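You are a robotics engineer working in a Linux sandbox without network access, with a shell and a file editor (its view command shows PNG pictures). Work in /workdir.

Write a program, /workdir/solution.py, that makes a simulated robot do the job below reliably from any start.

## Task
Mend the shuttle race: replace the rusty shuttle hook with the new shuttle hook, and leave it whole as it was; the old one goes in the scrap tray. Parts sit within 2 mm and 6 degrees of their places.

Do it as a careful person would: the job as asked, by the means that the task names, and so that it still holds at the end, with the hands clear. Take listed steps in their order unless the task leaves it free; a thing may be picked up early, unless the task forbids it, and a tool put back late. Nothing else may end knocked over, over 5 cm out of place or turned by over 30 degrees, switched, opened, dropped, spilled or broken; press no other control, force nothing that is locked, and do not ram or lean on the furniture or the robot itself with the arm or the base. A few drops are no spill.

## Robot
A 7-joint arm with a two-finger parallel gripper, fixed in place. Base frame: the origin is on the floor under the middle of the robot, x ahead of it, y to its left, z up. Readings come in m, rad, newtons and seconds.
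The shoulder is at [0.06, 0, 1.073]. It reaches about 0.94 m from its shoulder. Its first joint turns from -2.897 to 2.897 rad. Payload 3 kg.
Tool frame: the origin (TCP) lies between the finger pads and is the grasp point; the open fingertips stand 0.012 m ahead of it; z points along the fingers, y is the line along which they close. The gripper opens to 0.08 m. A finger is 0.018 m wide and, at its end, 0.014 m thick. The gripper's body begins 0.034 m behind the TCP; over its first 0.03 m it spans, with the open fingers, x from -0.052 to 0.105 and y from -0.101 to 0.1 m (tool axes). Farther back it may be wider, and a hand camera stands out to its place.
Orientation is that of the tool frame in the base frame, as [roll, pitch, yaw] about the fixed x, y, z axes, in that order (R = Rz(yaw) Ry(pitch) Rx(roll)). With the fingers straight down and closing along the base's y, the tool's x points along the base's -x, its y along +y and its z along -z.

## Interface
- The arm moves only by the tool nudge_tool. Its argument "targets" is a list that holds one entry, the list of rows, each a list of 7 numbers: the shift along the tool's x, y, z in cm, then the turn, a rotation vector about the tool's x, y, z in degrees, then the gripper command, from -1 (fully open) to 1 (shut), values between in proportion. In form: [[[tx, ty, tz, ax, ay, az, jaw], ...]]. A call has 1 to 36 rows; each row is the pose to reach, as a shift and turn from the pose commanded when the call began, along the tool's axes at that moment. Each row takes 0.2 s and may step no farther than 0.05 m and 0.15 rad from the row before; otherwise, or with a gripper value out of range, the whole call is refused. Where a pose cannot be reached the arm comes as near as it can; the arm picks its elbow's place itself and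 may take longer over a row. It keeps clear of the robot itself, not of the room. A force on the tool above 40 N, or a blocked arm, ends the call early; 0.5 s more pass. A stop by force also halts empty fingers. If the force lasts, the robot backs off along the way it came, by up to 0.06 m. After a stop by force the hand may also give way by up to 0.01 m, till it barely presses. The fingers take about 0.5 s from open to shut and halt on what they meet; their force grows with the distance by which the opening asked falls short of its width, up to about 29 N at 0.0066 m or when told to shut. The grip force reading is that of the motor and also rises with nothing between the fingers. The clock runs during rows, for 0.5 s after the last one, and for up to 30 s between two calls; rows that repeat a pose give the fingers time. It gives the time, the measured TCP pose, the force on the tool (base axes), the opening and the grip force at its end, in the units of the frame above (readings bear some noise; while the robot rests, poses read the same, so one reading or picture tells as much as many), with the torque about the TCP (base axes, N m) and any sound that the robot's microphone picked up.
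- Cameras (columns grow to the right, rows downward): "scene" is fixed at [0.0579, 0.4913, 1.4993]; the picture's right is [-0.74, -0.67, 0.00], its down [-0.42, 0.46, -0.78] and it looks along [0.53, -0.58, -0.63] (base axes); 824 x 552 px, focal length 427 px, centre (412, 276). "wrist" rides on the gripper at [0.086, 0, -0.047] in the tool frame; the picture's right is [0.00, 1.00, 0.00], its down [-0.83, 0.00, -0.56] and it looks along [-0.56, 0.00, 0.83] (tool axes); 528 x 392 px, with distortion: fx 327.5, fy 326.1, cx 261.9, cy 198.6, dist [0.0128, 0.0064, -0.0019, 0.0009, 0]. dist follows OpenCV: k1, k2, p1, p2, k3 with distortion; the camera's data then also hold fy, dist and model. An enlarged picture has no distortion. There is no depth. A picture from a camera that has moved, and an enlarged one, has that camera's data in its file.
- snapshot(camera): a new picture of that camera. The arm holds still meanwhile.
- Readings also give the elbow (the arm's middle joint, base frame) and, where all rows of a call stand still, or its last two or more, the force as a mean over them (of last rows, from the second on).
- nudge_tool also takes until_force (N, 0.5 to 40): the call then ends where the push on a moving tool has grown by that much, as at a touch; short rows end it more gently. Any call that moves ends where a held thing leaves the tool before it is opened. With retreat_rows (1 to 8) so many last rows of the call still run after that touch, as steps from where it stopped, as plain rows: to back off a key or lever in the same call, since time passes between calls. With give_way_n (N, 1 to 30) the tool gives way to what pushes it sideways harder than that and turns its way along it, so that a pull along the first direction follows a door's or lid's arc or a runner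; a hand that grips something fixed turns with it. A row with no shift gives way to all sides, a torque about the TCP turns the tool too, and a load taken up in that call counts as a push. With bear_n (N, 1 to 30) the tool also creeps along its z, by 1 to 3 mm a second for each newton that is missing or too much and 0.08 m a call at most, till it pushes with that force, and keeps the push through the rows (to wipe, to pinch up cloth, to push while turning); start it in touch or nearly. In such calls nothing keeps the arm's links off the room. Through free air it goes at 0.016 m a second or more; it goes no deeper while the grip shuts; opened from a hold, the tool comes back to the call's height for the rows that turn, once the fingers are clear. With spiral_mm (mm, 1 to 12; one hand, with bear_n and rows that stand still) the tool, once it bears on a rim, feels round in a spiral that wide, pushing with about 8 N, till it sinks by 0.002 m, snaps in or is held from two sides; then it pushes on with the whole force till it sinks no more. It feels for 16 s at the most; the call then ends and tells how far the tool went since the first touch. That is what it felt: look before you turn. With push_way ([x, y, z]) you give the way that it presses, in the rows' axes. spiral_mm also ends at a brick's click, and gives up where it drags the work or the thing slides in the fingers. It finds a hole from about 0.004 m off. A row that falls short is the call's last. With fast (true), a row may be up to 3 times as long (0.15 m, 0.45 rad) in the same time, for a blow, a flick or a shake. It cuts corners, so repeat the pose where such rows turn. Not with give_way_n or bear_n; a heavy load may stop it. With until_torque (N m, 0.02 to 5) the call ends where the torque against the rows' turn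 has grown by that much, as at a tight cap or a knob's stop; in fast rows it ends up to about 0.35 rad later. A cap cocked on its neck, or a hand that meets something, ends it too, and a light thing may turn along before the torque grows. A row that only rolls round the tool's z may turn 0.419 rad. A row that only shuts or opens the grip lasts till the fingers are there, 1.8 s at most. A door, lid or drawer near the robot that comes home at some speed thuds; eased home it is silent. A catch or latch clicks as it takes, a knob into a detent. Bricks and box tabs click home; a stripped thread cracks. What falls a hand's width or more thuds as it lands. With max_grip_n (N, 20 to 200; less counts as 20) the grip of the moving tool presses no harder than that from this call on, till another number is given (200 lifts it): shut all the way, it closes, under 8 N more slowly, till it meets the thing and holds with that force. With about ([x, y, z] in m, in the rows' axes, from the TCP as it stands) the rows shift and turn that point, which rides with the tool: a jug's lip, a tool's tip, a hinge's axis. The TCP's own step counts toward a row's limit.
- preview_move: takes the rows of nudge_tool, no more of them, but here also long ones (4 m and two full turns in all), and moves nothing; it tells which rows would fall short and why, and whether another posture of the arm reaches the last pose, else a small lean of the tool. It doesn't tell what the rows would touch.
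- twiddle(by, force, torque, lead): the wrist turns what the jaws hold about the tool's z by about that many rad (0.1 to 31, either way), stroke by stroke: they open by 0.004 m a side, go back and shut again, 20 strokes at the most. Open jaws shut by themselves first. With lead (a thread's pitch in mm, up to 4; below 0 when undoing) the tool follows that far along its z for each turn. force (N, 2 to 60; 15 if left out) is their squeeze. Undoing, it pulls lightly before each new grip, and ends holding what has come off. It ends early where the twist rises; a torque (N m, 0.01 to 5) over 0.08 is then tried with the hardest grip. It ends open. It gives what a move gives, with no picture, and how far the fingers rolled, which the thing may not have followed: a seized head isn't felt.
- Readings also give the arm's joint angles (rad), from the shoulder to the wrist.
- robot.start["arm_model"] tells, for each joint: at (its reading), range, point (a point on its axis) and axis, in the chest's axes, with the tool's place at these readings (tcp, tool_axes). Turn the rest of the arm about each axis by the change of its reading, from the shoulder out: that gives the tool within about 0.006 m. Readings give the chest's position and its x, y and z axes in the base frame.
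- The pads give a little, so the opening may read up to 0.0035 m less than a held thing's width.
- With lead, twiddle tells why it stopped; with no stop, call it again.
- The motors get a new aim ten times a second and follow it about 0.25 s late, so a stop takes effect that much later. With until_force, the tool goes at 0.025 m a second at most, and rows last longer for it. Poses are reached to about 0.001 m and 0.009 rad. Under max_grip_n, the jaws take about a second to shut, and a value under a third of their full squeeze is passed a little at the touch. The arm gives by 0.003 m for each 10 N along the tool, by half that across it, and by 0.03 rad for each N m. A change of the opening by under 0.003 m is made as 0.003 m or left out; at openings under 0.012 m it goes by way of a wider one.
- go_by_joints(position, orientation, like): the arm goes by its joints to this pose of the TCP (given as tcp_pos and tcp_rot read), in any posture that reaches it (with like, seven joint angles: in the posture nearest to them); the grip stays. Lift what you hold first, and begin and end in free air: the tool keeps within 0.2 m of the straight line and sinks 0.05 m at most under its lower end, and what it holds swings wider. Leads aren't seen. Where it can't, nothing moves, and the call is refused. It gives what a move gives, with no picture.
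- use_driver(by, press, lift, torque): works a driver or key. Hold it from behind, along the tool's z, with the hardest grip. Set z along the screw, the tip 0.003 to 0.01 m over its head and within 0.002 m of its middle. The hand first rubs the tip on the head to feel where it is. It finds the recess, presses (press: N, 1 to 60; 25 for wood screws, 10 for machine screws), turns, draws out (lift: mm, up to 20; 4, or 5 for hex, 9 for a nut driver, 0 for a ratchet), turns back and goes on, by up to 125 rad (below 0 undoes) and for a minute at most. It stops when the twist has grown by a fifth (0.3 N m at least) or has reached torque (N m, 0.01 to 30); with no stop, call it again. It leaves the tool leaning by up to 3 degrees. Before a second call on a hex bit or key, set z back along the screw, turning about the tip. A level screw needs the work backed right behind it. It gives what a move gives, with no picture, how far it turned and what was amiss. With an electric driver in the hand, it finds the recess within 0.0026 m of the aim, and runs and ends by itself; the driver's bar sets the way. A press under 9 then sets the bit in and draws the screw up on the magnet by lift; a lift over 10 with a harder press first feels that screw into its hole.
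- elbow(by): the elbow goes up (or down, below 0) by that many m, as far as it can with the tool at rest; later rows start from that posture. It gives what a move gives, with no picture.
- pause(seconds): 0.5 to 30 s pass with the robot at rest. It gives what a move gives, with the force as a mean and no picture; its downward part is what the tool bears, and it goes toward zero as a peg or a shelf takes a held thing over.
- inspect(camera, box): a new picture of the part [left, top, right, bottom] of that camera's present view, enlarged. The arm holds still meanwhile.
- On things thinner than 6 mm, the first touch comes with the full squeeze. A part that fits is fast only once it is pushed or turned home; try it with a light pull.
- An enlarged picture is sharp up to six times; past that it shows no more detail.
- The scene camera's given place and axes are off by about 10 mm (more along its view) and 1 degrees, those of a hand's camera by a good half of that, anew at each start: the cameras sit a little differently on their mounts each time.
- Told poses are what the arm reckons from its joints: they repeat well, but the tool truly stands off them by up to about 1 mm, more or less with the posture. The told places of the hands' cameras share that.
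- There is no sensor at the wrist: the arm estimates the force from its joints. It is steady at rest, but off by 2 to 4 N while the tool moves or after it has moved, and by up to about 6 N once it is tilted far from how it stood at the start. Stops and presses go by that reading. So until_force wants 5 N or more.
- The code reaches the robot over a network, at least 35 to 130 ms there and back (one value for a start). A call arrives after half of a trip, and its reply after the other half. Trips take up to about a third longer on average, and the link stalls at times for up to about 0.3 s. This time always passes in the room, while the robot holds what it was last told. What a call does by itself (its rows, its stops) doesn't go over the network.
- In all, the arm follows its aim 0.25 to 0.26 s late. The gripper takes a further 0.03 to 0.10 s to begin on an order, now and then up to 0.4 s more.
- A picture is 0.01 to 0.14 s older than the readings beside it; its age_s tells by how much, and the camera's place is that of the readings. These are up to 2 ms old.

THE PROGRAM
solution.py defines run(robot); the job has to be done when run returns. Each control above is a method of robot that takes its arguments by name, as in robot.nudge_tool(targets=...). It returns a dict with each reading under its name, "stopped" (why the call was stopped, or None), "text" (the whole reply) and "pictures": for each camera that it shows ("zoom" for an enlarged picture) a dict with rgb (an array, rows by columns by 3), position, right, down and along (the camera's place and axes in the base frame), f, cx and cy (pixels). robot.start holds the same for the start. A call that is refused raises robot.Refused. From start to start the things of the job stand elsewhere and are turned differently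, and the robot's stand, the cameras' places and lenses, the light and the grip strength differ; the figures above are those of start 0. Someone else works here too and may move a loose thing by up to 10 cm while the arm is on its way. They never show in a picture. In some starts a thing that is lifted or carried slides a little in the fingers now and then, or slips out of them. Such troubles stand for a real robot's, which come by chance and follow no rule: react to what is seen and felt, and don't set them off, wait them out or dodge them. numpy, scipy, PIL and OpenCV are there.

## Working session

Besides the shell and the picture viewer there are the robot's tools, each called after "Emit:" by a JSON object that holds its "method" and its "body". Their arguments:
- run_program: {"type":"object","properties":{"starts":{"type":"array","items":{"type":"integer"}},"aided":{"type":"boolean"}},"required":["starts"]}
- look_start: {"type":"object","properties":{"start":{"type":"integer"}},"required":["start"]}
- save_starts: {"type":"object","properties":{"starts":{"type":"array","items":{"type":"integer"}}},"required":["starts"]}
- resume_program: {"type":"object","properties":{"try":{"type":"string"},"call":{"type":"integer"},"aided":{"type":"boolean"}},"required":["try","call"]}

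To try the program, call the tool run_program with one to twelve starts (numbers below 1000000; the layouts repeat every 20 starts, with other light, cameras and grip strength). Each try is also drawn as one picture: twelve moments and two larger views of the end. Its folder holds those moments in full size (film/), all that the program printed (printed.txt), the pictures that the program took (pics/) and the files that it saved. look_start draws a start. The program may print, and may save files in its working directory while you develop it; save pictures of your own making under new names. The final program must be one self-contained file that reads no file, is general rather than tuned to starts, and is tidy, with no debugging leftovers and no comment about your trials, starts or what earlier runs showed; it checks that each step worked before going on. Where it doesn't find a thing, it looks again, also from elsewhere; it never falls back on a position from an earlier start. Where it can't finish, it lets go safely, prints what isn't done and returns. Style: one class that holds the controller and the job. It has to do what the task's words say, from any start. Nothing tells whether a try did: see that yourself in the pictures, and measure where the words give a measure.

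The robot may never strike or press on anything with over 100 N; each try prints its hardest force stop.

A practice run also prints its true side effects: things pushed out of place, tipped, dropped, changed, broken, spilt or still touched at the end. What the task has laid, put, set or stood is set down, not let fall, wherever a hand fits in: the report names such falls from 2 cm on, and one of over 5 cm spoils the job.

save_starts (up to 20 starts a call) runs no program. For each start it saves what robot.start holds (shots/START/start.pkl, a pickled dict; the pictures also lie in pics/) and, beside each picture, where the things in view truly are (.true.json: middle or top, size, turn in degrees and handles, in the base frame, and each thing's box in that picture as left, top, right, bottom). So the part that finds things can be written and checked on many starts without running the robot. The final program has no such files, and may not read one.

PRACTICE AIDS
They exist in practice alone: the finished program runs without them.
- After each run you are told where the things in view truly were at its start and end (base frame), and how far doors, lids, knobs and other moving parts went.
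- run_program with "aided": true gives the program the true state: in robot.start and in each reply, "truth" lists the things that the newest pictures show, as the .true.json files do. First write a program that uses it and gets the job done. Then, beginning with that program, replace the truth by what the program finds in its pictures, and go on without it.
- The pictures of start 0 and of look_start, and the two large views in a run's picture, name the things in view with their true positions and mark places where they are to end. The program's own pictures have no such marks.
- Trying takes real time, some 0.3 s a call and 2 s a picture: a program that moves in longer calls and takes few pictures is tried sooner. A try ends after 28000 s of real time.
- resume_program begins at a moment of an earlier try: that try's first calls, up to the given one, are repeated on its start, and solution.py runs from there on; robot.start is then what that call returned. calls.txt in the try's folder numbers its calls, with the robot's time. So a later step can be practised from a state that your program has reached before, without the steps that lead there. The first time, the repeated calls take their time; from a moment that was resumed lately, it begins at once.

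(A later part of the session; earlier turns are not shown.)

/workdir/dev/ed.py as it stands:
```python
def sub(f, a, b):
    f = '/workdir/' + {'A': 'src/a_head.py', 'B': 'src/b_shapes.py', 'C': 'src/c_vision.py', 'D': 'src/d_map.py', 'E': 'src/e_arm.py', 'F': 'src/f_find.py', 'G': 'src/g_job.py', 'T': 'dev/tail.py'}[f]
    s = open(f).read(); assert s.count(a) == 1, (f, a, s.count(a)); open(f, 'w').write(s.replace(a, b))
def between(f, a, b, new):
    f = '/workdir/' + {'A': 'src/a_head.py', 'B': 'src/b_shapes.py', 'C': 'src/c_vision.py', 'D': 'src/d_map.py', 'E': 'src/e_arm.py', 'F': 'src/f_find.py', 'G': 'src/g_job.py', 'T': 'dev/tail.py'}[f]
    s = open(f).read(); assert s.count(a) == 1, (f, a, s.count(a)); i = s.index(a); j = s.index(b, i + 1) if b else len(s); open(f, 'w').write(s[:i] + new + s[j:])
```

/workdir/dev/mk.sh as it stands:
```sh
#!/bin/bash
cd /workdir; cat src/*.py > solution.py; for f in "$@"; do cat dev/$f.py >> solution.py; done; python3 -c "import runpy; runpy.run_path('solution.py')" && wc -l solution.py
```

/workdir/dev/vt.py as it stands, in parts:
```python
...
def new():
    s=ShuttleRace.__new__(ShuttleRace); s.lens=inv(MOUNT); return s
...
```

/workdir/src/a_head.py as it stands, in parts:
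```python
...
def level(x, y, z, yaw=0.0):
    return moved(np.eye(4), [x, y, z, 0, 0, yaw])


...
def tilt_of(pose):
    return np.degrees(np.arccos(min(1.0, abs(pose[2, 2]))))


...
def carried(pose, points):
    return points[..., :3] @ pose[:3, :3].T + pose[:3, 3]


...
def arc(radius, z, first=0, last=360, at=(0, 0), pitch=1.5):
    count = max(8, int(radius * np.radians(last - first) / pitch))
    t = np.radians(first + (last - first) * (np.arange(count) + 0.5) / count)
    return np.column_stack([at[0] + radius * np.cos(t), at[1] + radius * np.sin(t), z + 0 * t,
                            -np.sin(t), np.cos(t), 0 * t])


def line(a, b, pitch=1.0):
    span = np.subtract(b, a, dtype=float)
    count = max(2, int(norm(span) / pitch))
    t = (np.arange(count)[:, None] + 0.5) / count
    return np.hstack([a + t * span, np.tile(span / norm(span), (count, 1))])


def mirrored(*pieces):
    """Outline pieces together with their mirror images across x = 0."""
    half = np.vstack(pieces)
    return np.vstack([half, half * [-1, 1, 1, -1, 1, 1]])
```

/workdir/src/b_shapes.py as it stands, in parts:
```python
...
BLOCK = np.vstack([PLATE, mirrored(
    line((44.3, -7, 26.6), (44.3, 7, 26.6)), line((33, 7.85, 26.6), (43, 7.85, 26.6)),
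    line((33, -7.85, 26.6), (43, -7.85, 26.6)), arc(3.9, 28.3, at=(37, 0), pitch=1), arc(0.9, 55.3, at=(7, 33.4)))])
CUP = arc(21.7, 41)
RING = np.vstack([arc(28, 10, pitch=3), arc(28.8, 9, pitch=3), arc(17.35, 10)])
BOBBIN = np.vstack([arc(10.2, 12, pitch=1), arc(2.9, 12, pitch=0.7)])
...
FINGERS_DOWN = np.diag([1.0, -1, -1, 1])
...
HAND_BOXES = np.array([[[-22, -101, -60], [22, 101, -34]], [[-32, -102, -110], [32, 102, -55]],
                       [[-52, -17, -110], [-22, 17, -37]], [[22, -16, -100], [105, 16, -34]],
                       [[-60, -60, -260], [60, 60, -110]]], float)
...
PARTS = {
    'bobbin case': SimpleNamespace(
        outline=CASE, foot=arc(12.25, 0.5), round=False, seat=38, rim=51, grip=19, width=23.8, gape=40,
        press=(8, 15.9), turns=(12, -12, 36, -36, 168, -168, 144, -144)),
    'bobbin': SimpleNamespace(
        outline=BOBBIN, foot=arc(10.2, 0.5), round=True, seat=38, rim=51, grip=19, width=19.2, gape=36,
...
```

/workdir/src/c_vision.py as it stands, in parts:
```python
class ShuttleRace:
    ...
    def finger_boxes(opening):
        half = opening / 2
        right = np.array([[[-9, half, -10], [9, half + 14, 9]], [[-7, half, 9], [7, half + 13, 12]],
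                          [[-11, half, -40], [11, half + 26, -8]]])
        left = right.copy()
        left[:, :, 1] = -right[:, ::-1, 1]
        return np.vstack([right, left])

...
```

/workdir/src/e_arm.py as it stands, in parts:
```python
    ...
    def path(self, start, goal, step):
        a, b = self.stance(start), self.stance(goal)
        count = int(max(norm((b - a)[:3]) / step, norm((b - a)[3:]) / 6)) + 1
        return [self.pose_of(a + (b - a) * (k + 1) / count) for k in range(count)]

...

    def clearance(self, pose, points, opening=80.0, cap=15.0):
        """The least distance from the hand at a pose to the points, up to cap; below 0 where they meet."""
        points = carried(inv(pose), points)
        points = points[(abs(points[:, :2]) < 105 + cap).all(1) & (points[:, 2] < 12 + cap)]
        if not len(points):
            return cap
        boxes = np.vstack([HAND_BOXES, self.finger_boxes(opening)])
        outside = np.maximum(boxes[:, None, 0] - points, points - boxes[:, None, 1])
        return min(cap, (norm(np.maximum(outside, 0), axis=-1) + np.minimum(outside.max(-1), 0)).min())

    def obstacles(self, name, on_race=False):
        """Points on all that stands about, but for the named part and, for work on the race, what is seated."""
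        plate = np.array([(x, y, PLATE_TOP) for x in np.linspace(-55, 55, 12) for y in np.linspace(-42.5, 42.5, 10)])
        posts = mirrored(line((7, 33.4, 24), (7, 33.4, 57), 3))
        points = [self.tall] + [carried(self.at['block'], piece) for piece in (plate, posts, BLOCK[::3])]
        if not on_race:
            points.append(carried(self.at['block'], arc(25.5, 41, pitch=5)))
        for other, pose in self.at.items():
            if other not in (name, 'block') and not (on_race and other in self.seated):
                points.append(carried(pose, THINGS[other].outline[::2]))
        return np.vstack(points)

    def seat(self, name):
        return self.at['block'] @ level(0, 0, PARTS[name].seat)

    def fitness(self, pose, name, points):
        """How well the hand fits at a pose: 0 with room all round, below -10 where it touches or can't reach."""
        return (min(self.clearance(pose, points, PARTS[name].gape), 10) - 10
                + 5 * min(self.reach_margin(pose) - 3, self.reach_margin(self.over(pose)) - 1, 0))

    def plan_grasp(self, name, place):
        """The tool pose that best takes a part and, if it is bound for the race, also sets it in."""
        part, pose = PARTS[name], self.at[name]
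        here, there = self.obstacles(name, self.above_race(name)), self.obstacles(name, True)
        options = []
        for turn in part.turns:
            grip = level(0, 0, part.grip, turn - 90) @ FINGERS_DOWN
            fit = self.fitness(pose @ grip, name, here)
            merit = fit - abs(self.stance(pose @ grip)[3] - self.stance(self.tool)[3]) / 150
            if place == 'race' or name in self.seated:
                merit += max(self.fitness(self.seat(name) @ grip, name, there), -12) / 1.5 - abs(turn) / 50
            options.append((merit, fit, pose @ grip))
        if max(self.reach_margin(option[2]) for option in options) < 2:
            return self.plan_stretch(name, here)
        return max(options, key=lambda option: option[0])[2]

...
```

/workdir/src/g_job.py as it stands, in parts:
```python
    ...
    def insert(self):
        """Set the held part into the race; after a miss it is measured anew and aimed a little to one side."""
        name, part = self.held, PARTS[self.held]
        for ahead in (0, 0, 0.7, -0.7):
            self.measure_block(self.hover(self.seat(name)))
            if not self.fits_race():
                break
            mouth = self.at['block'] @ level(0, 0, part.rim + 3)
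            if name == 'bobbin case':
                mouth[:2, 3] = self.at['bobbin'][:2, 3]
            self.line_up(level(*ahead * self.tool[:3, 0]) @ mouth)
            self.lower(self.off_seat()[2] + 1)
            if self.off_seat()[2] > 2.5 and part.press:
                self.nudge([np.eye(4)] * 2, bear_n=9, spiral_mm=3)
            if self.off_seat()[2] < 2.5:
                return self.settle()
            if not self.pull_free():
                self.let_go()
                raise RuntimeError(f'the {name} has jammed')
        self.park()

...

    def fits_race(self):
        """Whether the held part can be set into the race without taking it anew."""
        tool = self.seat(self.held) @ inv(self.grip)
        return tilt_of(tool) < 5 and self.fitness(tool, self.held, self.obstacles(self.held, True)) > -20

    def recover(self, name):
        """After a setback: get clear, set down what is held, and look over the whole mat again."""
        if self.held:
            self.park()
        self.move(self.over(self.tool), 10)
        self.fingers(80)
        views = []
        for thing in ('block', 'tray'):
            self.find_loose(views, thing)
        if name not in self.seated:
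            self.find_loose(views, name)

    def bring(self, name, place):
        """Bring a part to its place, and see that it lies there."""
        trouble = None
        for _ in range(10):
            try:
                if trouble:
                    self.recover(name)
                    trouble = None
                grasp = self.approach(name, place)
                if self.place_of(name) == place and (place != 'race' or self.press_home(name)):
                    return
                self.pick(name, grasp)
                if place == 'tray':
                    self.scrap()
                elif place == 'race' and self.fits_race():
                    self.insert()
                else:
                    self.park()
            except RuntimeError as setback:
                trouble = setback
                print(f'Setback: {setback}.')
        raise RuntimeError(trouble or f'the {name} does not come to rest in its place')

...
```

```bash
cd /workdir/dev && python3 - <<'E'
from ed import *
between('G', "    def fits_race(self):", "    def recover(", "")
sub('G', "            if not self.fits_race():", "            if not self.fits_race(name, self.grip):")
sub('G', "place == 'race' and self.fits_race():", "place == 'race' and self.fits_race(name, self.grip):")
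sub('B', """CUP = arc(21.7, 41)
""", """POSTS = mirrored(line((7, 33.4, 24), (7, 33.4, 57), 3))
CUP = arc(21.7, 41)
""")
sub('E', """        posts = mirrored(line((7, 33.4, 24), (7, 33.4, 57), 3))
        points = [self.tall] + [carried(self.at['block'], piece) for piece in (plate, posts, BLOCK[::3])]
""", """        points = [self.tall] + [carried(self.at['block'], piece) for piece in (plate, POSTS, BLOCK[::3])]
""")
sub('E', """    def plan_grasp(self, name, place):""", """    def fits_race(self, name, grip):
        \"\"\"Whether a part that is held so can be set into the race, and let go of there.\"\"\"
        tool = self.seat(name) @ inv(grip)
        return (tilt_of(tool) < 5 and self.fitness(tool, name, self.obstacles(name, True)) > -20
                and self.clearance(tool, carried(self.at['block'], POSTS), PARTS[name].gape) > 1.5)

    def plan_grasp(self, name, place):""")
sub('E', """ / 1.5 - abs(turn) / 50
""", """ / 1.5 - abs(turn) / 50
                merit -= 0 if self.fits_race(name, inv(grip)) else 5
""")
E
cd .. && dev/mk.sh tail && cat > dev/t20.py <<'E'
import sys; sys.path.insert(0,'/workdir/dev')
from vt import *
s=new(); s.at={'block':np.eye(4)}
for name in PARTS:
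    p=PARTS[name]
    print(name,[(t,round(float(s.clearance(s.seat(name)@level(0,0,p.grip,t-90)@FINGERS_DOWN,POSTS,p.gape)),1)) for t in p.turns if 0<=t<=130])
E
python3 dev/t20.py
```

```text
1190 solution.py
bobbin case [(12, 15.0), (36, 13.9)]
bobbin [(18, 15.0), (54, 5.0), (90, 1.4), (126, 5.0)]
race ring [(10, 15.0), (30, 15.0), (50, 8.6), (70, 3.2), (90, 3.6), (110, 3.2), (130, 8.6)]
new hook [(0, 15.0), (10, 15.0), (20, 15.0), (30, 15.0), (40, 12.6), (50, 9.1), (60, 7.5), (70, 7.5), (80, 7.5), (90, 7.5), (100, 7.5), (110, 7.5), (120, 7.5), (130, 9.1)]
rusty hook [(0, 15.0), (10, 15.0), (20, 15.0), (30, 15.0), (40, 12.6), (50, 9.1), (60, 7.5), (70, 7.5), (80, 7.5), (90, 7.5), (100, 7.5), (110, 7.5), (120, 7.5), (130, 9.1)]
```

```bash
cd /workdir/dev && python3 - <<'E'
from ed import *
sub('E', '''    def clearance(self, pose, points, opening=80.0, cap=15.0):
        """The least distance from the hand at a pose to the points, up to cap; below 0 where they meet."""''',
'''    def clearance(self, pose, points, *openings, cap=15.0):
        """The least distance from the hand, at a pose and its openings, to the points; below 0 where they meet."""''')
sub('E', "[HAND_BOXES, self.finger_boxes(opening)]", "[HAND_BOXES, *map(self.finger_boxes, openings)]")
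sub('E', "min(self.clearance(pose, points, PARTS[name].gape), 10) - 10", "self.clearance(pose, points, PARTS[name].width, PARTS[name].gape, cap=10) - 10")
sub('E', "self.clearance(tool, carried(self.at['block'], POSTS), PARTS[name].gape) > 1.5", "self.fitness(tool, name, carried(self.at['block'], POSTS)) > -8.5")
sub('E', '''        tool = self.seat(name) @ inv(grip)
        return (tilt_of(tool) < 5 and self.fitness(tool, name, self.obstacles(name, True)) > -20
                and self.fitness(tool, name, carried(self.at['block'], POSTS)) > -8.5)
''', '''        tool, part = self.seat(name) @ inv(grip), PARTS[name]
        return (tilt_of(tool) < 5 and self.fitness(tool, name, self.obstacles(name, True)) > -20
                and self.clearance(tool, carried(self.at['block'], POSTS), part.width, part.gape) > 1.5)
''')
E
cd .. && dev/mk.sh tail && sed -i 's/POSTS,p.gape/POSTS,p.width,p.gape/' dev/t20.py && python3 dev/t20.py
```

```text
1190 solution.py
bobbin case [(12, 15.0), (36, 13.9)]
bobbin [(18, 15.0), (54, 5.0), (90, 1.4), (126, 5.0)]
race ring [(10, 15.0), (30, 15.0), (50, 5.1), (70, -4.2), (90, -2.0), (110, -4.2), (130, 5.1)]
new hook [(0, 15.0), (10, 15.0), (20, 15.0), (30, 15.0), (40, 12.6), (50, 9.1), (60, 7.5), (70, 7.5), (80, 7.5), (90, 7.5), (100, 7.5), (110, 7.5), (120, 7.5), (130, 9.1)]
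rusty hook [(0, 15.0), (10, 15.0), (20, 15.0), (30, 15.0), (40, 12.6), (50, 9.1), (60, 7.5), (70, 7.5), (80, 7.5), (90, 7.5), (100, 7.5), (110, 7.5), (120, 7.5), (130, 9.1)]
```

Emit:
{"method": "run_program", "body": {"starts": [45,145,81,18,41,59,99,75,95,60,62,68], "aided": true}}

```text
start 45: the program ran to its end; ended at 345 s after 253 calls; force stops 0; side effects: none; picture: runs/039_start45/film.png
truly, at the start (base frame, m): race block middle [0.105, 0.801, 0.804], turned 96.0 degrees; new shuttle hook middle [0.064, 0.67, 0.784], turned 61.0 degrees; race ring middle [0.105, 0.801, 0.816], turned 96.0 degrees; bobbin case middle [0.092, 0.8, 0.823], turned 96.0 degrees; rusty shuttle hook middle [0.1, 0.801, 0.82], turned 96.0 degrees; race scrap top [0.101, 0.567, 0.781], turned -170.0 degrees; lid middle [-0.22, 0.565, 0.844], turned -90.0 degrees; small jar middle [-0.22, 0.565, 0.811], turned -90.0 degrees; thread spool middle [-0.104, 0.568, 0.809], turned -9.0 degrees; thread spool middle [-0.104, 0.616, 0.809], turned -171.0 degrees; button middle [-0.23, 0.638, 0.777], turned -40.0 degrees; button middle [-0.194, 0.637, 0.777], turned -87.0 degrees; thread spool middle [-0.056, 0.616, 0.809], turned -88.0 degrees
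truly, at the end (base frame, m): race block middle [0.105, 0.801, 0.804], turned 96.0 degrees; new shuttle hook middle [0.101, 0.801, 0.82], turned 97.0 degrees; race ring middle [0.105, 0.801, 0.816], turned 96.0 degrees; bobbin case middle [0.092, 0.8, 0.823], turned 96.0 degrees; rusty shuttle hook middle [0.095, 0.566, 0.788], turned 96.0 degrees; race scrap top [0.101, 0.567, 0.781], turned -170.0 degrees; scrap tray middle [0.101, 0.567, 0.787], turned -170.0 degrees; thread spool middle [-0.056, 0.616, 0.809], turned -88.0 degrees; thread spool middle [-0.056, 0.664, 0.809], turned -136.0 degrees; thread spool middle [-0.104, 0.568, 0.809], turned -9.0 degrees; thread spool middle [-0.056, 0.712, 0.809], turned 18.0 degrees; thread spool middle [-0.104, 0.616, 0.809], turned -171.0 degrees; thread spool middle [-0.104, 0.664, 0.809], turned -127.0 degrees; spool rack middle [-0.08, 0.64, 0.798], turned -90.0 degrees; thread spool middle [-0.104, 0.712, 0.809], turned 135.0 degrees; lid middle [-0.22, 0.565, 0.844], turned -90.0 degrees
Setback: the new hook is not where it was.
The new hook is in, the race is whole again and the rusty hook lies in the scrap tray.
calls 253 pics 69 robot s 345 real s 464

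start 145: the program ran to its end; ended at 254 s after 209 calls; force stops 0; side effects: none; picture: runs/039_start145/film.png
truly, at the start (base frame, m): race block middle [0.105, 0.801, 0.804], turned 96.0 degrees; new shuttle hook middle [0.064, 0.67, 0.784], turned 61.0 degrees; race ring middle [0.105, 0.801, 0.816], turned 96.0 degrees; bobbin case middle [0.092, 0.8, 0.823], turned 96.0 degrees; rusty shuttle hook middle [0.1, 0.801, 0.82], turned 96.0 degrees; race scrap top [0.101, 0.567, 0.781], turned -170.0 degrees; lid middle [-0.22, 0.565, 0.844], turned -90.0 degrees; small jar middle [-0.22, 0.565, 0.811], turned -90.0 degrees; thread spool middle [-0.104, 0.568, 0.809], turned -9.0 degrees; thread spool middle [-0.104, 0.616, 0.809], turned -171.0 degrees; thread spool middle [-0.056, 0.616, 0.809], turned -88.0 degrees; thread spool middle [-0.104, 0.664, 0.809], turned -127.0 degrees; button middle [-0.194, 0.637, 0.777], turned -87.0 degrees; button middle [-0.23, 0.638, 0.777], turned -40.0 degrees; spool rack middle [-0.08, 0.64, 0.798], turned -90.0 degrees; thread spool middle [-0.056, 0.664, 0.809], turned -136.0 degrees
truly, at the end (base frame, m): race block middle [0.105, 0.801, 0.804], turned 96.0 degrees; new shuttle hook middle [0.1, 0.801, 0.82], turned 97.0 degrees; race ring middle [0.105, 0.801, 0.816], turned 96.0 degrees; bobbin case middle [0.092, 0.8, 0.823], turned 97.0 degrees; rusty shuttle hook middle [0.095, 0.565, 0.788], turned 96.0 degrees; race scrap top [0.101, 0.567, 0.781], turned -170.0 degrees; scrap tray middle [0.101, 0.567, 0.787], turned -170.0 degrees; thread spool middle [-0.056, 0.616, 0.809], turned -88.0 degrees; thread spool middle [-0.056, 0.664, 0.809], turned -136.0 degrees; thread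 spool middle [-0.056, 0.712, 0.809], turned 18.0 degrees; thread spool middle [-0.104, 0.568, 0.809], turned -9.0 degrees; thread spool middle [-0.104, 0.616, 0.809], turned -171.0 degrees; thread spool middle [-0.104, 0.664, 0.809], turned -127.0 degrees; spool rack middle [-0.08, 0.64, 0.798], turned -90.0 degrees; thread spool middle [-0.104, 0.712, 0.809], turned 135.0 degrees; tailor's chalk middle [-0.069, 0.83, 0.778], turned -70.0 degrees
The new hook is in, the race is whole again and the rusty hook lies in the scrap tray.
calls 209 pics 55 robot s 254 real s 336

start 81: the program ran to its end; ended at 355 s after 307 calls; force stops 0; side effects: none; picture: runs/039_start81/film.png
truly, at the start (base frame, m): race block middle [0.093, 0.782, 0.804], turned 59.0 degrees; new shuttle hook middle [0.093, 0.669, 0.784], turned 36.0 degrees; race ring middle [0.093, 0.782, 0.816], turned 59.0 degrees; bobbin case middle [0.082, 0.788, 0.823], turned 59.0 degrees; rusty shuttle hook middle [0.089, 0.784, 0.82], turned 59.0 degrees; race scrap top [0.06, 0.583, 0.781], turned 90.0 degrees; lid middle [-0.22, 0.565, 0.844], turned -90.0 degrees; small jar middle [-0.22, 0.565, 0.811], turned -90.0 degrees; thread spool middle [-0.104, 0.568, 0.809], turned -9.0 degrees; thread spool middle [-0.104, 0.616, 0.809], turned -171.0 degrees; thread spool middle [-0.056, 0.616, 0.809], turned -88.0 degrees; button middle [-0.23, 0.638, 0.777], turned -40.0 degrees; button middle [-0.194, 0.637, 0.777], turned -87.0 degrees; thread spool middle [-0.104, 0.664, 0.809], turned -127.0 degrees; spool rack middle [-0.08, 0.64, 0.798], turned -90.0 degrees
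truly, at the end (base frame, m): race block middle [0.093, 0.782, 0.804], turned 59.0 degrees; new shuttle hook middle [0.089, 0.784, 0.82], turned 61.0 degrees; green bobbin middle [0.198, 0.718, 0.783], turned 59.0 degrees; race ring middle [0.103, 0.758, 0.819], turned 57.0 degrees; bobbin case middle [0.18, 0.765, 0.785], turned 59.0 degrees; rusty shuttle hook middle [0.059, 0.585, 0.788], turned 60.0 degrees; race scrap top [0.06, 0.583, 0.781], turned 90.0 degrees; scrap tray middle [0.06, 0.583, 0.787], turned 90.0 degrees; thread spool middle [-0.056, 0.616, 0.809], turned -88.0 degrees; thread spool middle [-0.056, 0.664, 0.809], turned -136.0 degrees; thread spool middle [-0.056, 0.712, 0.809], turned 18.0 degrees; thread spool middle [-0.104, 0.616, 0.809], turned -171.0 degrees; thread spool middle [-0.104, 0.568, 0.809], turned -9.0 degrees; thread spool middle [-0.104, 0.664, 0.809], turned -127.0 degrees; spool rack middle [-0.08, 0.64, 0.798], turned -90.0 degrees; thread spool middle [-0.104, 0.712, 0.809], turned 135.0 degrees
Setback: the race ring slipped out of the fingers.
Setback: the race ring was not found.
Setback: the race ring was not found.
Setback: the race ring was not found.
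Setback: the race ring was not found.
Setback: the race ring was not found.
Setback: the race ring was not found.
Setback: the race ring was not found.
Setback: the race ring was not found.
Setback: the race ring was not found.
Stopped: the race ring was not found. Not done: race ring to the race, bobbin to the race, bobbin case to the race
calls 307 pics 116 robot s 355 real s 448

start 18: the program ran to its end; ended at 262 s after 209 calls; force stops 0; side effects: none; picture: runs/039_start18/film.png
truly, at the start (base frame, m): race block middle [0.216, 0.69, 0.804], turned 61.0 degrees; new shuttle hook middle [0.276, 0.562, 0.784], turned 93.0 degrees; race ring middle [0.216, 0.69, 0.816], turned 61.0 degrees; bobbin case middle [0.205, 0.696, 0.823], turned 61.0 degrees; rusty shuttle hook middle [0.212, 0.692, 0.82], turned 61.0 degrees; race scrap top [0.16, 0.533, 0.781], turned 90.0 degrees; lid middle [-0.12, 0.515, 0.844], turned -90.0 degrees; small jar middle [-0.12, 0.515, 0.811], turned -90.0 degrees; thread spool middle [-0.004, 0.518, 0.809], turned -9.0 degrees; thread spool middle [-0.004, 0.566, 0.809], turned -171.0 degrees; button middle [-0.13, 0.588, 0.777], turned -40.0 degrees; button middle [-0.094, 0.587, 0.777], turned -87.0 degrees; thread spool middle [0.044, 0.566, 0.809], turned -88.0 degrees; thread spool middle [-0.004, 0.614, 0.809], turned -127.0 degrees; button middle [-0.132, 0.625, 0.777], turned -67.0 degrees; button middle [-0.092, 0.621, 0.777], turned -76.0 degrees
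truly, at the end (base frame, m): race block middle [0.216, 0.69, 0.804], turned 61.0 degrees; new shuttle hook middle [0.212, 0.692, 0.82], turned 61.0 degrees; race ring middle [0.216, 0.69, 0.816], turned 61.0 degrees; bobbin case middle [0.205, 0.696, 0.823], turned 61.0 degrees; rusty shuttle hook middle [0.155, 0.532, 0.788], turned 61.0 degrees; race scrap top [0.16, 0.533, 0.781], turned 90.0 degrees; scrap tray middle [0.16, 0.533, 0.787], turned 90.0 degrees; thread spool middle [0.044, 0.566, 0.809], turned -88.0 degrees; thread spool middle [0.044, 0.614, 0.809], turned -136.0 degrees; thread spool middle [-0.004, 0.518, 0.809], turned -9.0 degrees; thread spool middle [0.044, 0.662, 0.809], turned 18.0 degrees; thread spool middle [-0.004, 0.566, 0.809], turned -171.0 degrees; thread spool middle [-0.004, 0.614, 0.809], turned -127.0 degrees; spool rack middle [0.02, 0.59, 0.798], turned -90.0 degrees; thread spool middle [-0.004, 0.662, 0.809], turned 135.0 degrees; lid middle [-0.12, 0.515, 0.844], turned -90.0 degrees
The new hook is in, the race is whole again and the rusty hook lies in the scrap tray.
calls 209 pics 54 robot s 262 real s 338

start 41: the program ran to its end; ended at 231 s after 187 calls; force stops 0; side effects: none; picture: runs/039_start41/film.png
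truly, at the start (base frame, m): race block middle [0.093, 0.782, 0.804], turned 59.0 degrees; new shuttle hook middle [0.093, 0.669, 0.784], turned 36.0 degrees; race ring middle [0.093, 0.782, 0.816], turned 59.0 degrees; bobbin case middle [0.082, 0.788, 0.823], turned 59.0 degrees; rusty shuttle hook middle [0.089, 0.784, 0.82], turned 59.0 degrees; race scrap top [0.06, 0.583, 0.781], turned 90.0 degrees; scrap tray middle [0.06, 0.583, 0.787], turned 90.0 degrees; thread spool middle [-0.104, 0.568, 0.809], turned -9.0 degrees; thread spool middle [-0.056, 0.616, 0.809], turned -88.0 degrees; thread spool middle [-0.104, 0.616, 0.809], turned -171.0 degrees; thread spool middle [-0.056, 0.664, 0.809], turned -136.0 degrees; lid middle [-0.22, 0.565, 0.844], turned -90.0 degrees; spool rack middle [-0.08, 0.64, 0.798], turned -90.0 degrees; thread spool middle [-0.104, 0.664, 0.809], turned -127.0 degrees; thread spool middle [-0.056, 0.712, 0.809], turned 18.0 degrees; small jar middle [-0.22, 0.565, 0.811], turned -90.0 degrees
truly, at the end (base frame, m): race block middle [0.093, 0.782, 0.804], turned 59.0 degrees; new shuttle hook middle [0.089, 0.784, 0.82], turned 61.0 degrees; race ring middle [0.093, 0.782, 0.816], turned 60.0 degrees; bobbin case middle [0.082, 0.788, 0.823], turned 59.0 degrees; rusty shuttle hook middle [0.055, 0.582, 0.788], turned 59.0 degrees; race scrap top [0.06, 0.583, 0.781], turned 90.0 degrees; scrap tray middle [0.06, 0.583, 0.787], turned 90.0 degrees; thread spool middle [-0.056, 0.616, 0.809], turned -88.0 degrees; thread spool middle [-0.056, 0.664, 0.809], turned -136.0 degrees; thread spool middle [-0.104, 0.568, 0.809], turned -9.0 degrees; thread spool middle [-0.104, 0.616, 0.809], turned -171.0 degrees; thread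 spool middle [-0.056, 0.712, 0.809], turned 18.0 degrees; thread spool middle [-0.104, 0.664, 0.809], turned -127.0 degrees; spool rack middle [-0.08, 0.64, 0.798], turned -90.0 degrees; thread spool middle [-0.104, 0.712, 0.809], turned 135.0 degrees; button middle [-0.194, 0.637, 0.777], turned -87.0 degrees
The new hook is in, the race is whole again and the rusty hook lies in the scrap tray.
calls 187 pics 49 robot s 231 real s 307

start 59: the program ran to its end; ended at 250 s after 197 calls; force stops 0; side effects: none; picture: runs/039_start59/film.png
truly, at the start (base frame, m): race block middle [0.55, 0.579, 0.804], turned 40.0 degrees; new shuttle hook middle [0.58, 0.423, 0.784], turned 126.0 degrees; race ring middle [0.55, 0.579, 0.816], turned 40.0 degrees; bobbin case middle [0.542, 0.589, 0.823], turned 40.0 degrees; rusty shuttle hook middle [0.548, 0.583, 0.82], turned 40.0 degrees; race scrap top [0.449, 0.484, 0.781], turned 112.0 degrees; lid middle [0.208, 0.661, 0.844], turned -135.0 degrees; thread spool middle [0.293, 0.581, 0.809], turned -54.0 degrees; small jar middle [0.208, 0.661, 0.811], turned -135.0 degrees; thread spool middle [0.327, 0.615, 0.809], turned 144.0 degrees; thread spool middle [0.361, 0.581, 0.809], turned -133.0 degrees; spool rack middle [0.361, 0.615, 0.798], turned -135.0 degrees; thread spool middle [0.36, 0.649, 0.809], turned -172.0 degrees; button middle [0.278, 0.694, 0.777], turned -132.0 degrees
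truly, at the end (base frame, m): race block middle [0.55, 0.579, 0.804], turned 40.0 degrees; new shuttle hook middle [0.548, 0.582, 0.82], turned 40.0 degrees; race ring middle [0.55, 0.579, 0.816], turned 41.0 degrees; bobbin case middle [0.542, 0.589, 0.823], turned 40.0 degrees; rusty shuttle hook middle [0.443, 0.487, 0.788], turned 41.0 degrees; race scrap top [0.449, 0.484, 0.781], turned 112.0 degrees; scrap tray middle [0.449, 0.484, 0.787], turned 112.0 degrees; thread spool middle [0.361, 0.581, 0.809], turned -133.0 degrees; thread spool middle [0.394, 0.615, 0.809], turned 179.0 degrees; thread spool middle [0.428, 0.649, 0.809], turned -27.0 degrees; thread spool middle [0.293, 0.581, 0.809], turned -54.0 degrees; thread spool middle [0.327, 0.615, 0.809], turned 144.0 degrees; thread spool middle [0.36, 0.649, 0.809], turned -172.0 degrees; spool rack middle [0.361, 0.615, 0.798], turned -135.0 degrees; thread spool middle [0.394, 0.683, 0.809], turned 90.0 degrees; lid middle [0.208, 0.661, 0.844], turned -135.0 degrees
The new hook is in, the race is whole again and the rusty hook lies in the scrap tray.
calls 197 pics 53 robot s 250 real s 329

start 99: the program ran to its end; ended at 222 s after 185 calls; force stops 0; side effects: none; picture: runs/039_start99/film.png
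truly, at the start (base frame, m): race block middle [0.55, 0.579, 0.804], turned 40.0 degrees; new shuttle hook middle [0.58, 0.423, 0.784], turned 126.0 degrees; race ring middle [0.55, 0.579, 0.816], turned 40.0 degrees; bobbin case middle [0.542, 0.589, 0.823], turned 40.0 degrees; race scrap top [0.449, 0.484, 0.781], turned 112.0 degrees; lid middle [0.208, 0.661, 0.844], turned -135.0 degrees; small jar middle [0.208, 0.661, 0.811], turned -135.0 degrees; thread spool middle [0.293, 0.581, 0.809], turned -54.0 degrees; thread spool middle [0.327, 0.615, 0.809], turned 144.0 degrees; thread spool middle [0.361, 0.581, 0.809], turned -133.0 degrees; button middle [0.278, 0.694, 0.777], turned -132.0 degrees; thread spool middle [0.36, 0.649, 0.809], turned -172.0 degrees; spool rack middle [0.361, 0.615, 0.798], turned -135.0 degrees; thread spool middle [0.394, 0.615, 0.809], turned 179.0 degrees
truly, at the end (base frame, m): race block middle [0.55, 0.579, 0.804], turned 40.0 degrees; new shuttle hook middle [0.547, 0.583, 0.82], turned 40.0 degrees; race ring middle [0.55, 0.579, 0.816], turned 39.0 degrees; bobbin case middle [0.542, 0.589, 0.823], turned 41.0 degrees; rusty shuttle hook middle [0.442, 0.487, 0.788], turned 41.0 degrees; race scrap top [0.449, 0.484, 0.781], turned 112.0 degrees; scrap tray middle [0.449, 0.484, 0.787], turned 112.0 degrees; thread spool middle [0.361, 0.581, 0.809], turned -133.0 degrees; thread spool middle [0.394, 0.615, 0.809], turned 179.0 degrees; thread spool middle [0.428, 0.649, 0.809], turned -27.0 degrees; thread spool middle [0.327, 0.615, 0.809], turned 144.0 degrees; thread spool middle [0.293, 0.581, 0.809], turned -54.0 degrees; thread spool middle [0.36, 0.649, 0.809], turned -172.0 degrees; spool rack middle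 [0.361, 0.615, 0.798], turned -135.0 degrees; thread spool middle [0.394, 0.683, 0.809], turned 90.0 degrees; lid middle [0.208, 0.661, 0.844], turned -135.0 degrees
The new hook is in, the race is whole again and the rusty hook lies in the scrap tray.
calls 185 pics 49 robot s 222 real s 295

start 75: the program ran to its end; ended at 244 s after 189 calls; force stops 0; side effects: none; picture: runs/039_start75/film.png
truly, at the start (base frame, m): race block middle [0.843, -0.1, 0.804], turned -2.0 degrees; new shuttle hook middle [0.718, -0.108, 0.784], turned -41.0 degrees; race ring middle [0.843, -0.1, 0.816], turned -2.0 degrees; bobbin case middle [0.843, -0.088, 0.823], turned -2.0 degrees; race scrap top [0.683, -0.01, 0.781], turned 0.0 degrees
truly, at the end (base frame, m): race block middle [0.843, -0.1, 0.804], turned -2.0 degrees; new shuttle hook middle [0.843, -0.096, 0.82], turned -1.0 degrees; race ring middle [0.843, -0.1, 0.816], turned -2.0 degrees; bobbin case middle [0.843, -0.088, 0.823], turned -2.0 degrees; rusty shuttle hook middle [0.681, -0.005, 0.788], turned -2.0 degrees; race scrap top [0.683, -0.01, 0.781], turned 0.0 degrees; scrap tray middle [0.683, -0.01, 0.787], turned 0.0 degrees; thread spool middle [0.716, 0.106, 0.809], turned -178.0 degrees; thread spool middle [0.764, 0.106, 0.809], turned 134.0 degrees; thread spool middle [0.668, 0.154, 0.809], turned -99.0 degrees; thread spool middle [0.716, 0.154, 0.809], turned 99.0 degrees; thread spool middle [0.812, 0.106, 0.809], turned -72.0 degrees; thread spool middle [0.764, 0.154, 0.809], turned 143.0 degrees; spool rack middle [0.74, 0.13, 0.798], turned 180.0 degrees; thread spool middle [0.812, 0.154, 0.809], turned 45.0 degrees; lid middle [0.665, 0.27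, 0.844], turned 180.0 degrees
The new hook is in, the race is whole again and the rusty hook lies in the scrap tray.
calls 189 pics 50 robot s 244 real s 324

start 95: the program ran to its end; ended at 238 s after 184 calls; force stops 0; side effects: none; picture: runs/039_start95/film.png
truly, at the start (base frame, m): race block middle [0.843, -0.1, 0.804], turned -2.0 degrees; new shuttle hook middle [0.718, -0.108, 0.784], turned -41.0 degrees; race ring middle [0.843, -0.1, 0.816], turned -2.0 degrees; bobbin case middle [0.843, -0.088, 0.823], turned -2.0 degrees; race scrap top [0.683, -0.01, 0.781], turned 0.0 degrees
truly, at the end (base frame, m): race block middle [0.843, -0.1, 0.804], turned -2.0 degrees; new shuttle hook middle [0.842, -0.096, 0.82], turned -1.0 degrees; race ring middle [0.843, -0.1, 0.816], turned -1.0 degrees; bobbin case middle [0.843, -0.088, 0.823], turned -3.0 degrees; rusty shuttle hook middle [0.682, -0.004, 0.788], turned -1.0 degrees; race scrap top [0.683, -0.01, 0.781], turned 0.0 degrees; scrap tray middle [0.683, -0.01, 0.787], turned 0.0 degrees; thread spool middle [0.716, 0.106, 0.809], turned -178.0 degrees; thread spool middle [0.764, 0.106, 0.809], turned 134.0 degrees; thread spool middle [0.812, 0.106, 0.809], turned -72.0 degrees; thread spool middle [0.716, 0.154, 0.809], turned 99.0 degrees; thread spool middle [0.668, 0.154, 0.809], turned -99.0 degrees; thread spool middle [0.764, 0.154, 0.809], turned 143.0 degrees; spool rack middle [0.74, 0.13, 0.798], turned 180.0 degrees; thread spool middle [0.812, 0.154, 0.809], turned 45.0 degrees; lid middle [0.665, 0.27, 0.844], turned 180.0 degrees
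The new hook is in, the race is whole again and the rusty hook lies in the scrap tray.
calls 184 pics 48 robot s 238 real s 315

start 60: the program ran to its end; ended at 215 s after 159 calls; force stops 0; side effects: none; picture: runs/039_start60/film.png
truly, at the start (base frame, m): race block middle [0.713, 0.443, 0.804], turned 74.0 degrees; new shuttle hook middle [0.785, 0.524, 0.784], turned 152.0 degrees; race ring middle [0.713, 0.443, 0.816], turned 74.0 degrees; bobbin case middle [0.701, 0.446, 0.823], turned 74.0 degrees; race scrap top [0.636, 0.325, 0.781], turned -72.0 degrees; scrap tray middle [0.636, 0.325, 0.787], turned -72.0 degrees
truly, at the end (base frame, m): race block middle [0.713, 0.443, 0.804], turned 74.0 degrees; new shuttle hook middle [0.842, 0.5, 0.784], turned 156.0 degrees; green bobbin middle [0.645, 0.498, 0.783], turned 104.0 degrees; race ring middle [0.567, 0.396, 0.782], turned 59.0 degrees; bobbin case middle [0.61, 0.438, 0.785], turned 73.0 degrees; rusty shuttle hook middle [0.629, 0.326, 0.788], turned 75.0 degrees; race scrap top [0.636, 0.325, 0.781], turned -72.0 degrees; scrap tray middle [0.636, 0.325, 0.787], turned -72.0 degrees; thread spool middle [0.502, 0.511, 0.809], turned -133.0 degrees; thread spool middle [0.536, 0.545, 0.809], turned 179.0 degrees; thread spool middle [0.434, 0.511, 0.809], turned -54.0 degrees; thread spool middle [0.57, 0.579, 0.809], turned -27.0 degrees; thread spool middle [0.468, 0.545, 0.809], turned 144.0 degrees; thread spool middle [0.502, 0.579, 0.809], turned -172.0 degrees; spool rack middle [0.502, 0.545, 0.798], turned -135.0 degrees; thread spool middle [0.536, 0.612, 0.809], turned 90.0 degrees
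Setback: the new hook is not where it was.
Setback: the new hook lies out of reach.
Setback: the new hook lies out of reach.
Setback: the new hook lies out of reach.
Setback: the new hook lies out of reach.
Setback: the new hook lies out of reach.
Setback: the new hook lies out of reach.
Setback: the new hook lies out of reach.
Setback: the new hook lies out of reach.
Setback: the new hook lies out of reach.
Stopped: the new hook lies out of reach. Not done: new hook to the race, race ring to the race, bobbin to the race, bobbin case to the race
calls 159 pics 50 robot s 215 real s 289

start 62: the program ran to its end; ended at 291 s after 217 calls; force stops 0; side effects: none; picture: runs/039_start62/film.png
truly, at the start (base frame, m): race block middle [0.023, 0.701, 0.804], turned 99.0 degrees; new shuttle hook middle [0.018, 0.822, 0.784], turned -125.0 degrees; race ring middle [0.023, 0.701, 0.816], turned 99.0 degrees; bobbin case middle [0.011, 0.699, 0.823], turned 99.0 degrees; rusty shuttle hook middle [0.019, 0.7, 0.82], turned 99.0 degrees; race scrap top [0.069, 0.567, 0.781], turned 148.0 degrees; lid middle [-0.27, 0.565, 0.844], turned -90.0 degrees; small jar middle [-0.27, 0.565, 0.811], turned -90.0 degrees; thread spool middle [-0.154, 0.568, 0.809], turned -9.0 degrees; thread spool middle [-0.154, 0.616, 0.809], turned -171.0 degrees; thread spool middle [-0.106, 0.616, 0.809], turned -88.0 degrees; button middle [-0.244, 0.637, 0.777], turned -87.0 degrees; button middle [-0.28, 0.638, 0.777], turned -40.0 degrees; thread spool middle [-0.154, 0.664, 0.809], turned -127.0 degrees; spool rack middle [-0.13, 0.64, 0.798], turned -90.0 degrees
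truly, at the end (base frame, m): race block middle [0.023, 0.701, 0.804], turned 99.0 degrees; new shuttle hook middle [0.019, 0.7, 0.82], turned 100.0 degrees; race ring middle [0.023, 0.701, 0.816], turned 100.0 degrees; bobbin case middle [0.011, 0.699, 0.823], turned 101.0 degrees; rusty shuttle hook middle [0.063, 0.562, 0.788], turned 101.0 degrees; race scrap top [0.069, 0.567, 0.781], turned 148.0 degrees; scrap tray middle [0.069, 0.567, 0.787], turned 148.0 degrees; thread spool middle [-0.106, 0.616, 0.809], turned -88.0 degrees; thread spool middle [-0.106, 0.664, 0.809], turned -136.0 degrees; thread spool middle [-0.106, 0.712, 0.809], turned 18.0 degrees; thread spool middle [-0.154, 0.568, 0.809], turned -9.0 degrees; thread spool middle [-0.154, 0.616, 0.809], turned -171.0 degrees; thread spool middle [-0.154, 0.664, 0.809], turned -127.0 degrees; spool rack middle [-0.13, 0.64, 0.798], turned -90.0 degrees; thread spool middle [-0.154, 0.712, 0.809], turned 135.0 degrees; lid middle [-0.27, 0.565, 0.844], turned -90.0 degrees
The new hook is in, the race is whole again and the rusty hook lies in the scrap tray.
calls 217 pics 55 robot s 291 real s 368

start 68: the program ran to its end; ended at 550 s after 407 calls; force stops 0; side effects: none; picture: runs/039_start68/film.png
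truly, at the start (base frame, m): race block middle [0.595, 0.454, 0.804], turned 41.0 degrees; new shuttle hook middle [0.53, 0.348, 0.784], turned 120.0 degrees; race ring middle [0.595, 0.454, 0.816], turned 41.0 degrees; bobbin case middle [0.587, 0.464, 0.823], turned 41.0 degrees; rusty shuttle hook middle [0.592, 0.458, 0.82], turned 41.0 degrees; race scrap top [0.464, 0.264, 0.781], turned 39.0 degrees; scrap tray middle [0.464, 0.264, 0.787], turned 39.0 degrees
truly, at the end (base frame, m): race block middle [0.595, 0.454, 0.804], turned 41.0 degrees; new shuttle hook middle [0.592, 0.458, 0.82], turned 41.0 degrees; green bobbin middle [0.559, 0.367, 0.783], turned 41.0 degrees; race ring middle [0.595, 0.454, 0.816], turned 41.0 degrees; bobbin case middle [0.653, 0.392, 0.785], turned 41.0 degrees; rusty shuttle hook middle [0.46, 0.268, 0.788], turned 40.0 degrees; race scrap top [0.464, 0.264, 0.781], turned 39.0 degrees; scrap tray middle [0.464, 0.264, 0.787], turned 39.0 degrees; thread spool middle [0.361, 0.44, 0.809], turned -133.0 degrees; thread spool middle [0.395, 0.474, 0.809], turned 179.0 degrees; thread spool middle [0.293, 0.44, 0.809], turned -54.0 degrees; thread spool middle [0.327, 0.474, 0.809], turned 144.0 degrees; thread spool middle [0.429, 0.508, 0.809], turned -27.0 degrees; thread spool middle [0.361, 0.508, 0.809], turned -172.0 degrees; spool rack middle [0.361, 0.474, 0.798], turned -135.0 degrees; thread spool middle [0.395, 0.542, 0.809], turned 90.0 degrees
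Setback: the race block is not where it was.
Setback: the race block is not where it was.
Setback: the race block is not where it was.
Setback: the race block is not where it was.
Setback: the race block is not where it was.
Setback: the race block is not where it was.
Setback: the race block is not where it was.
Setback: the race block is not where it was.
Setback: the race block is not where it was.
Setback: the race block is not where it was.
Stopped: the race block is not where it was. Not done: bobbin to the race, bobbin case to the race
calls 407 pics 98 robot s 550 real s 617
```

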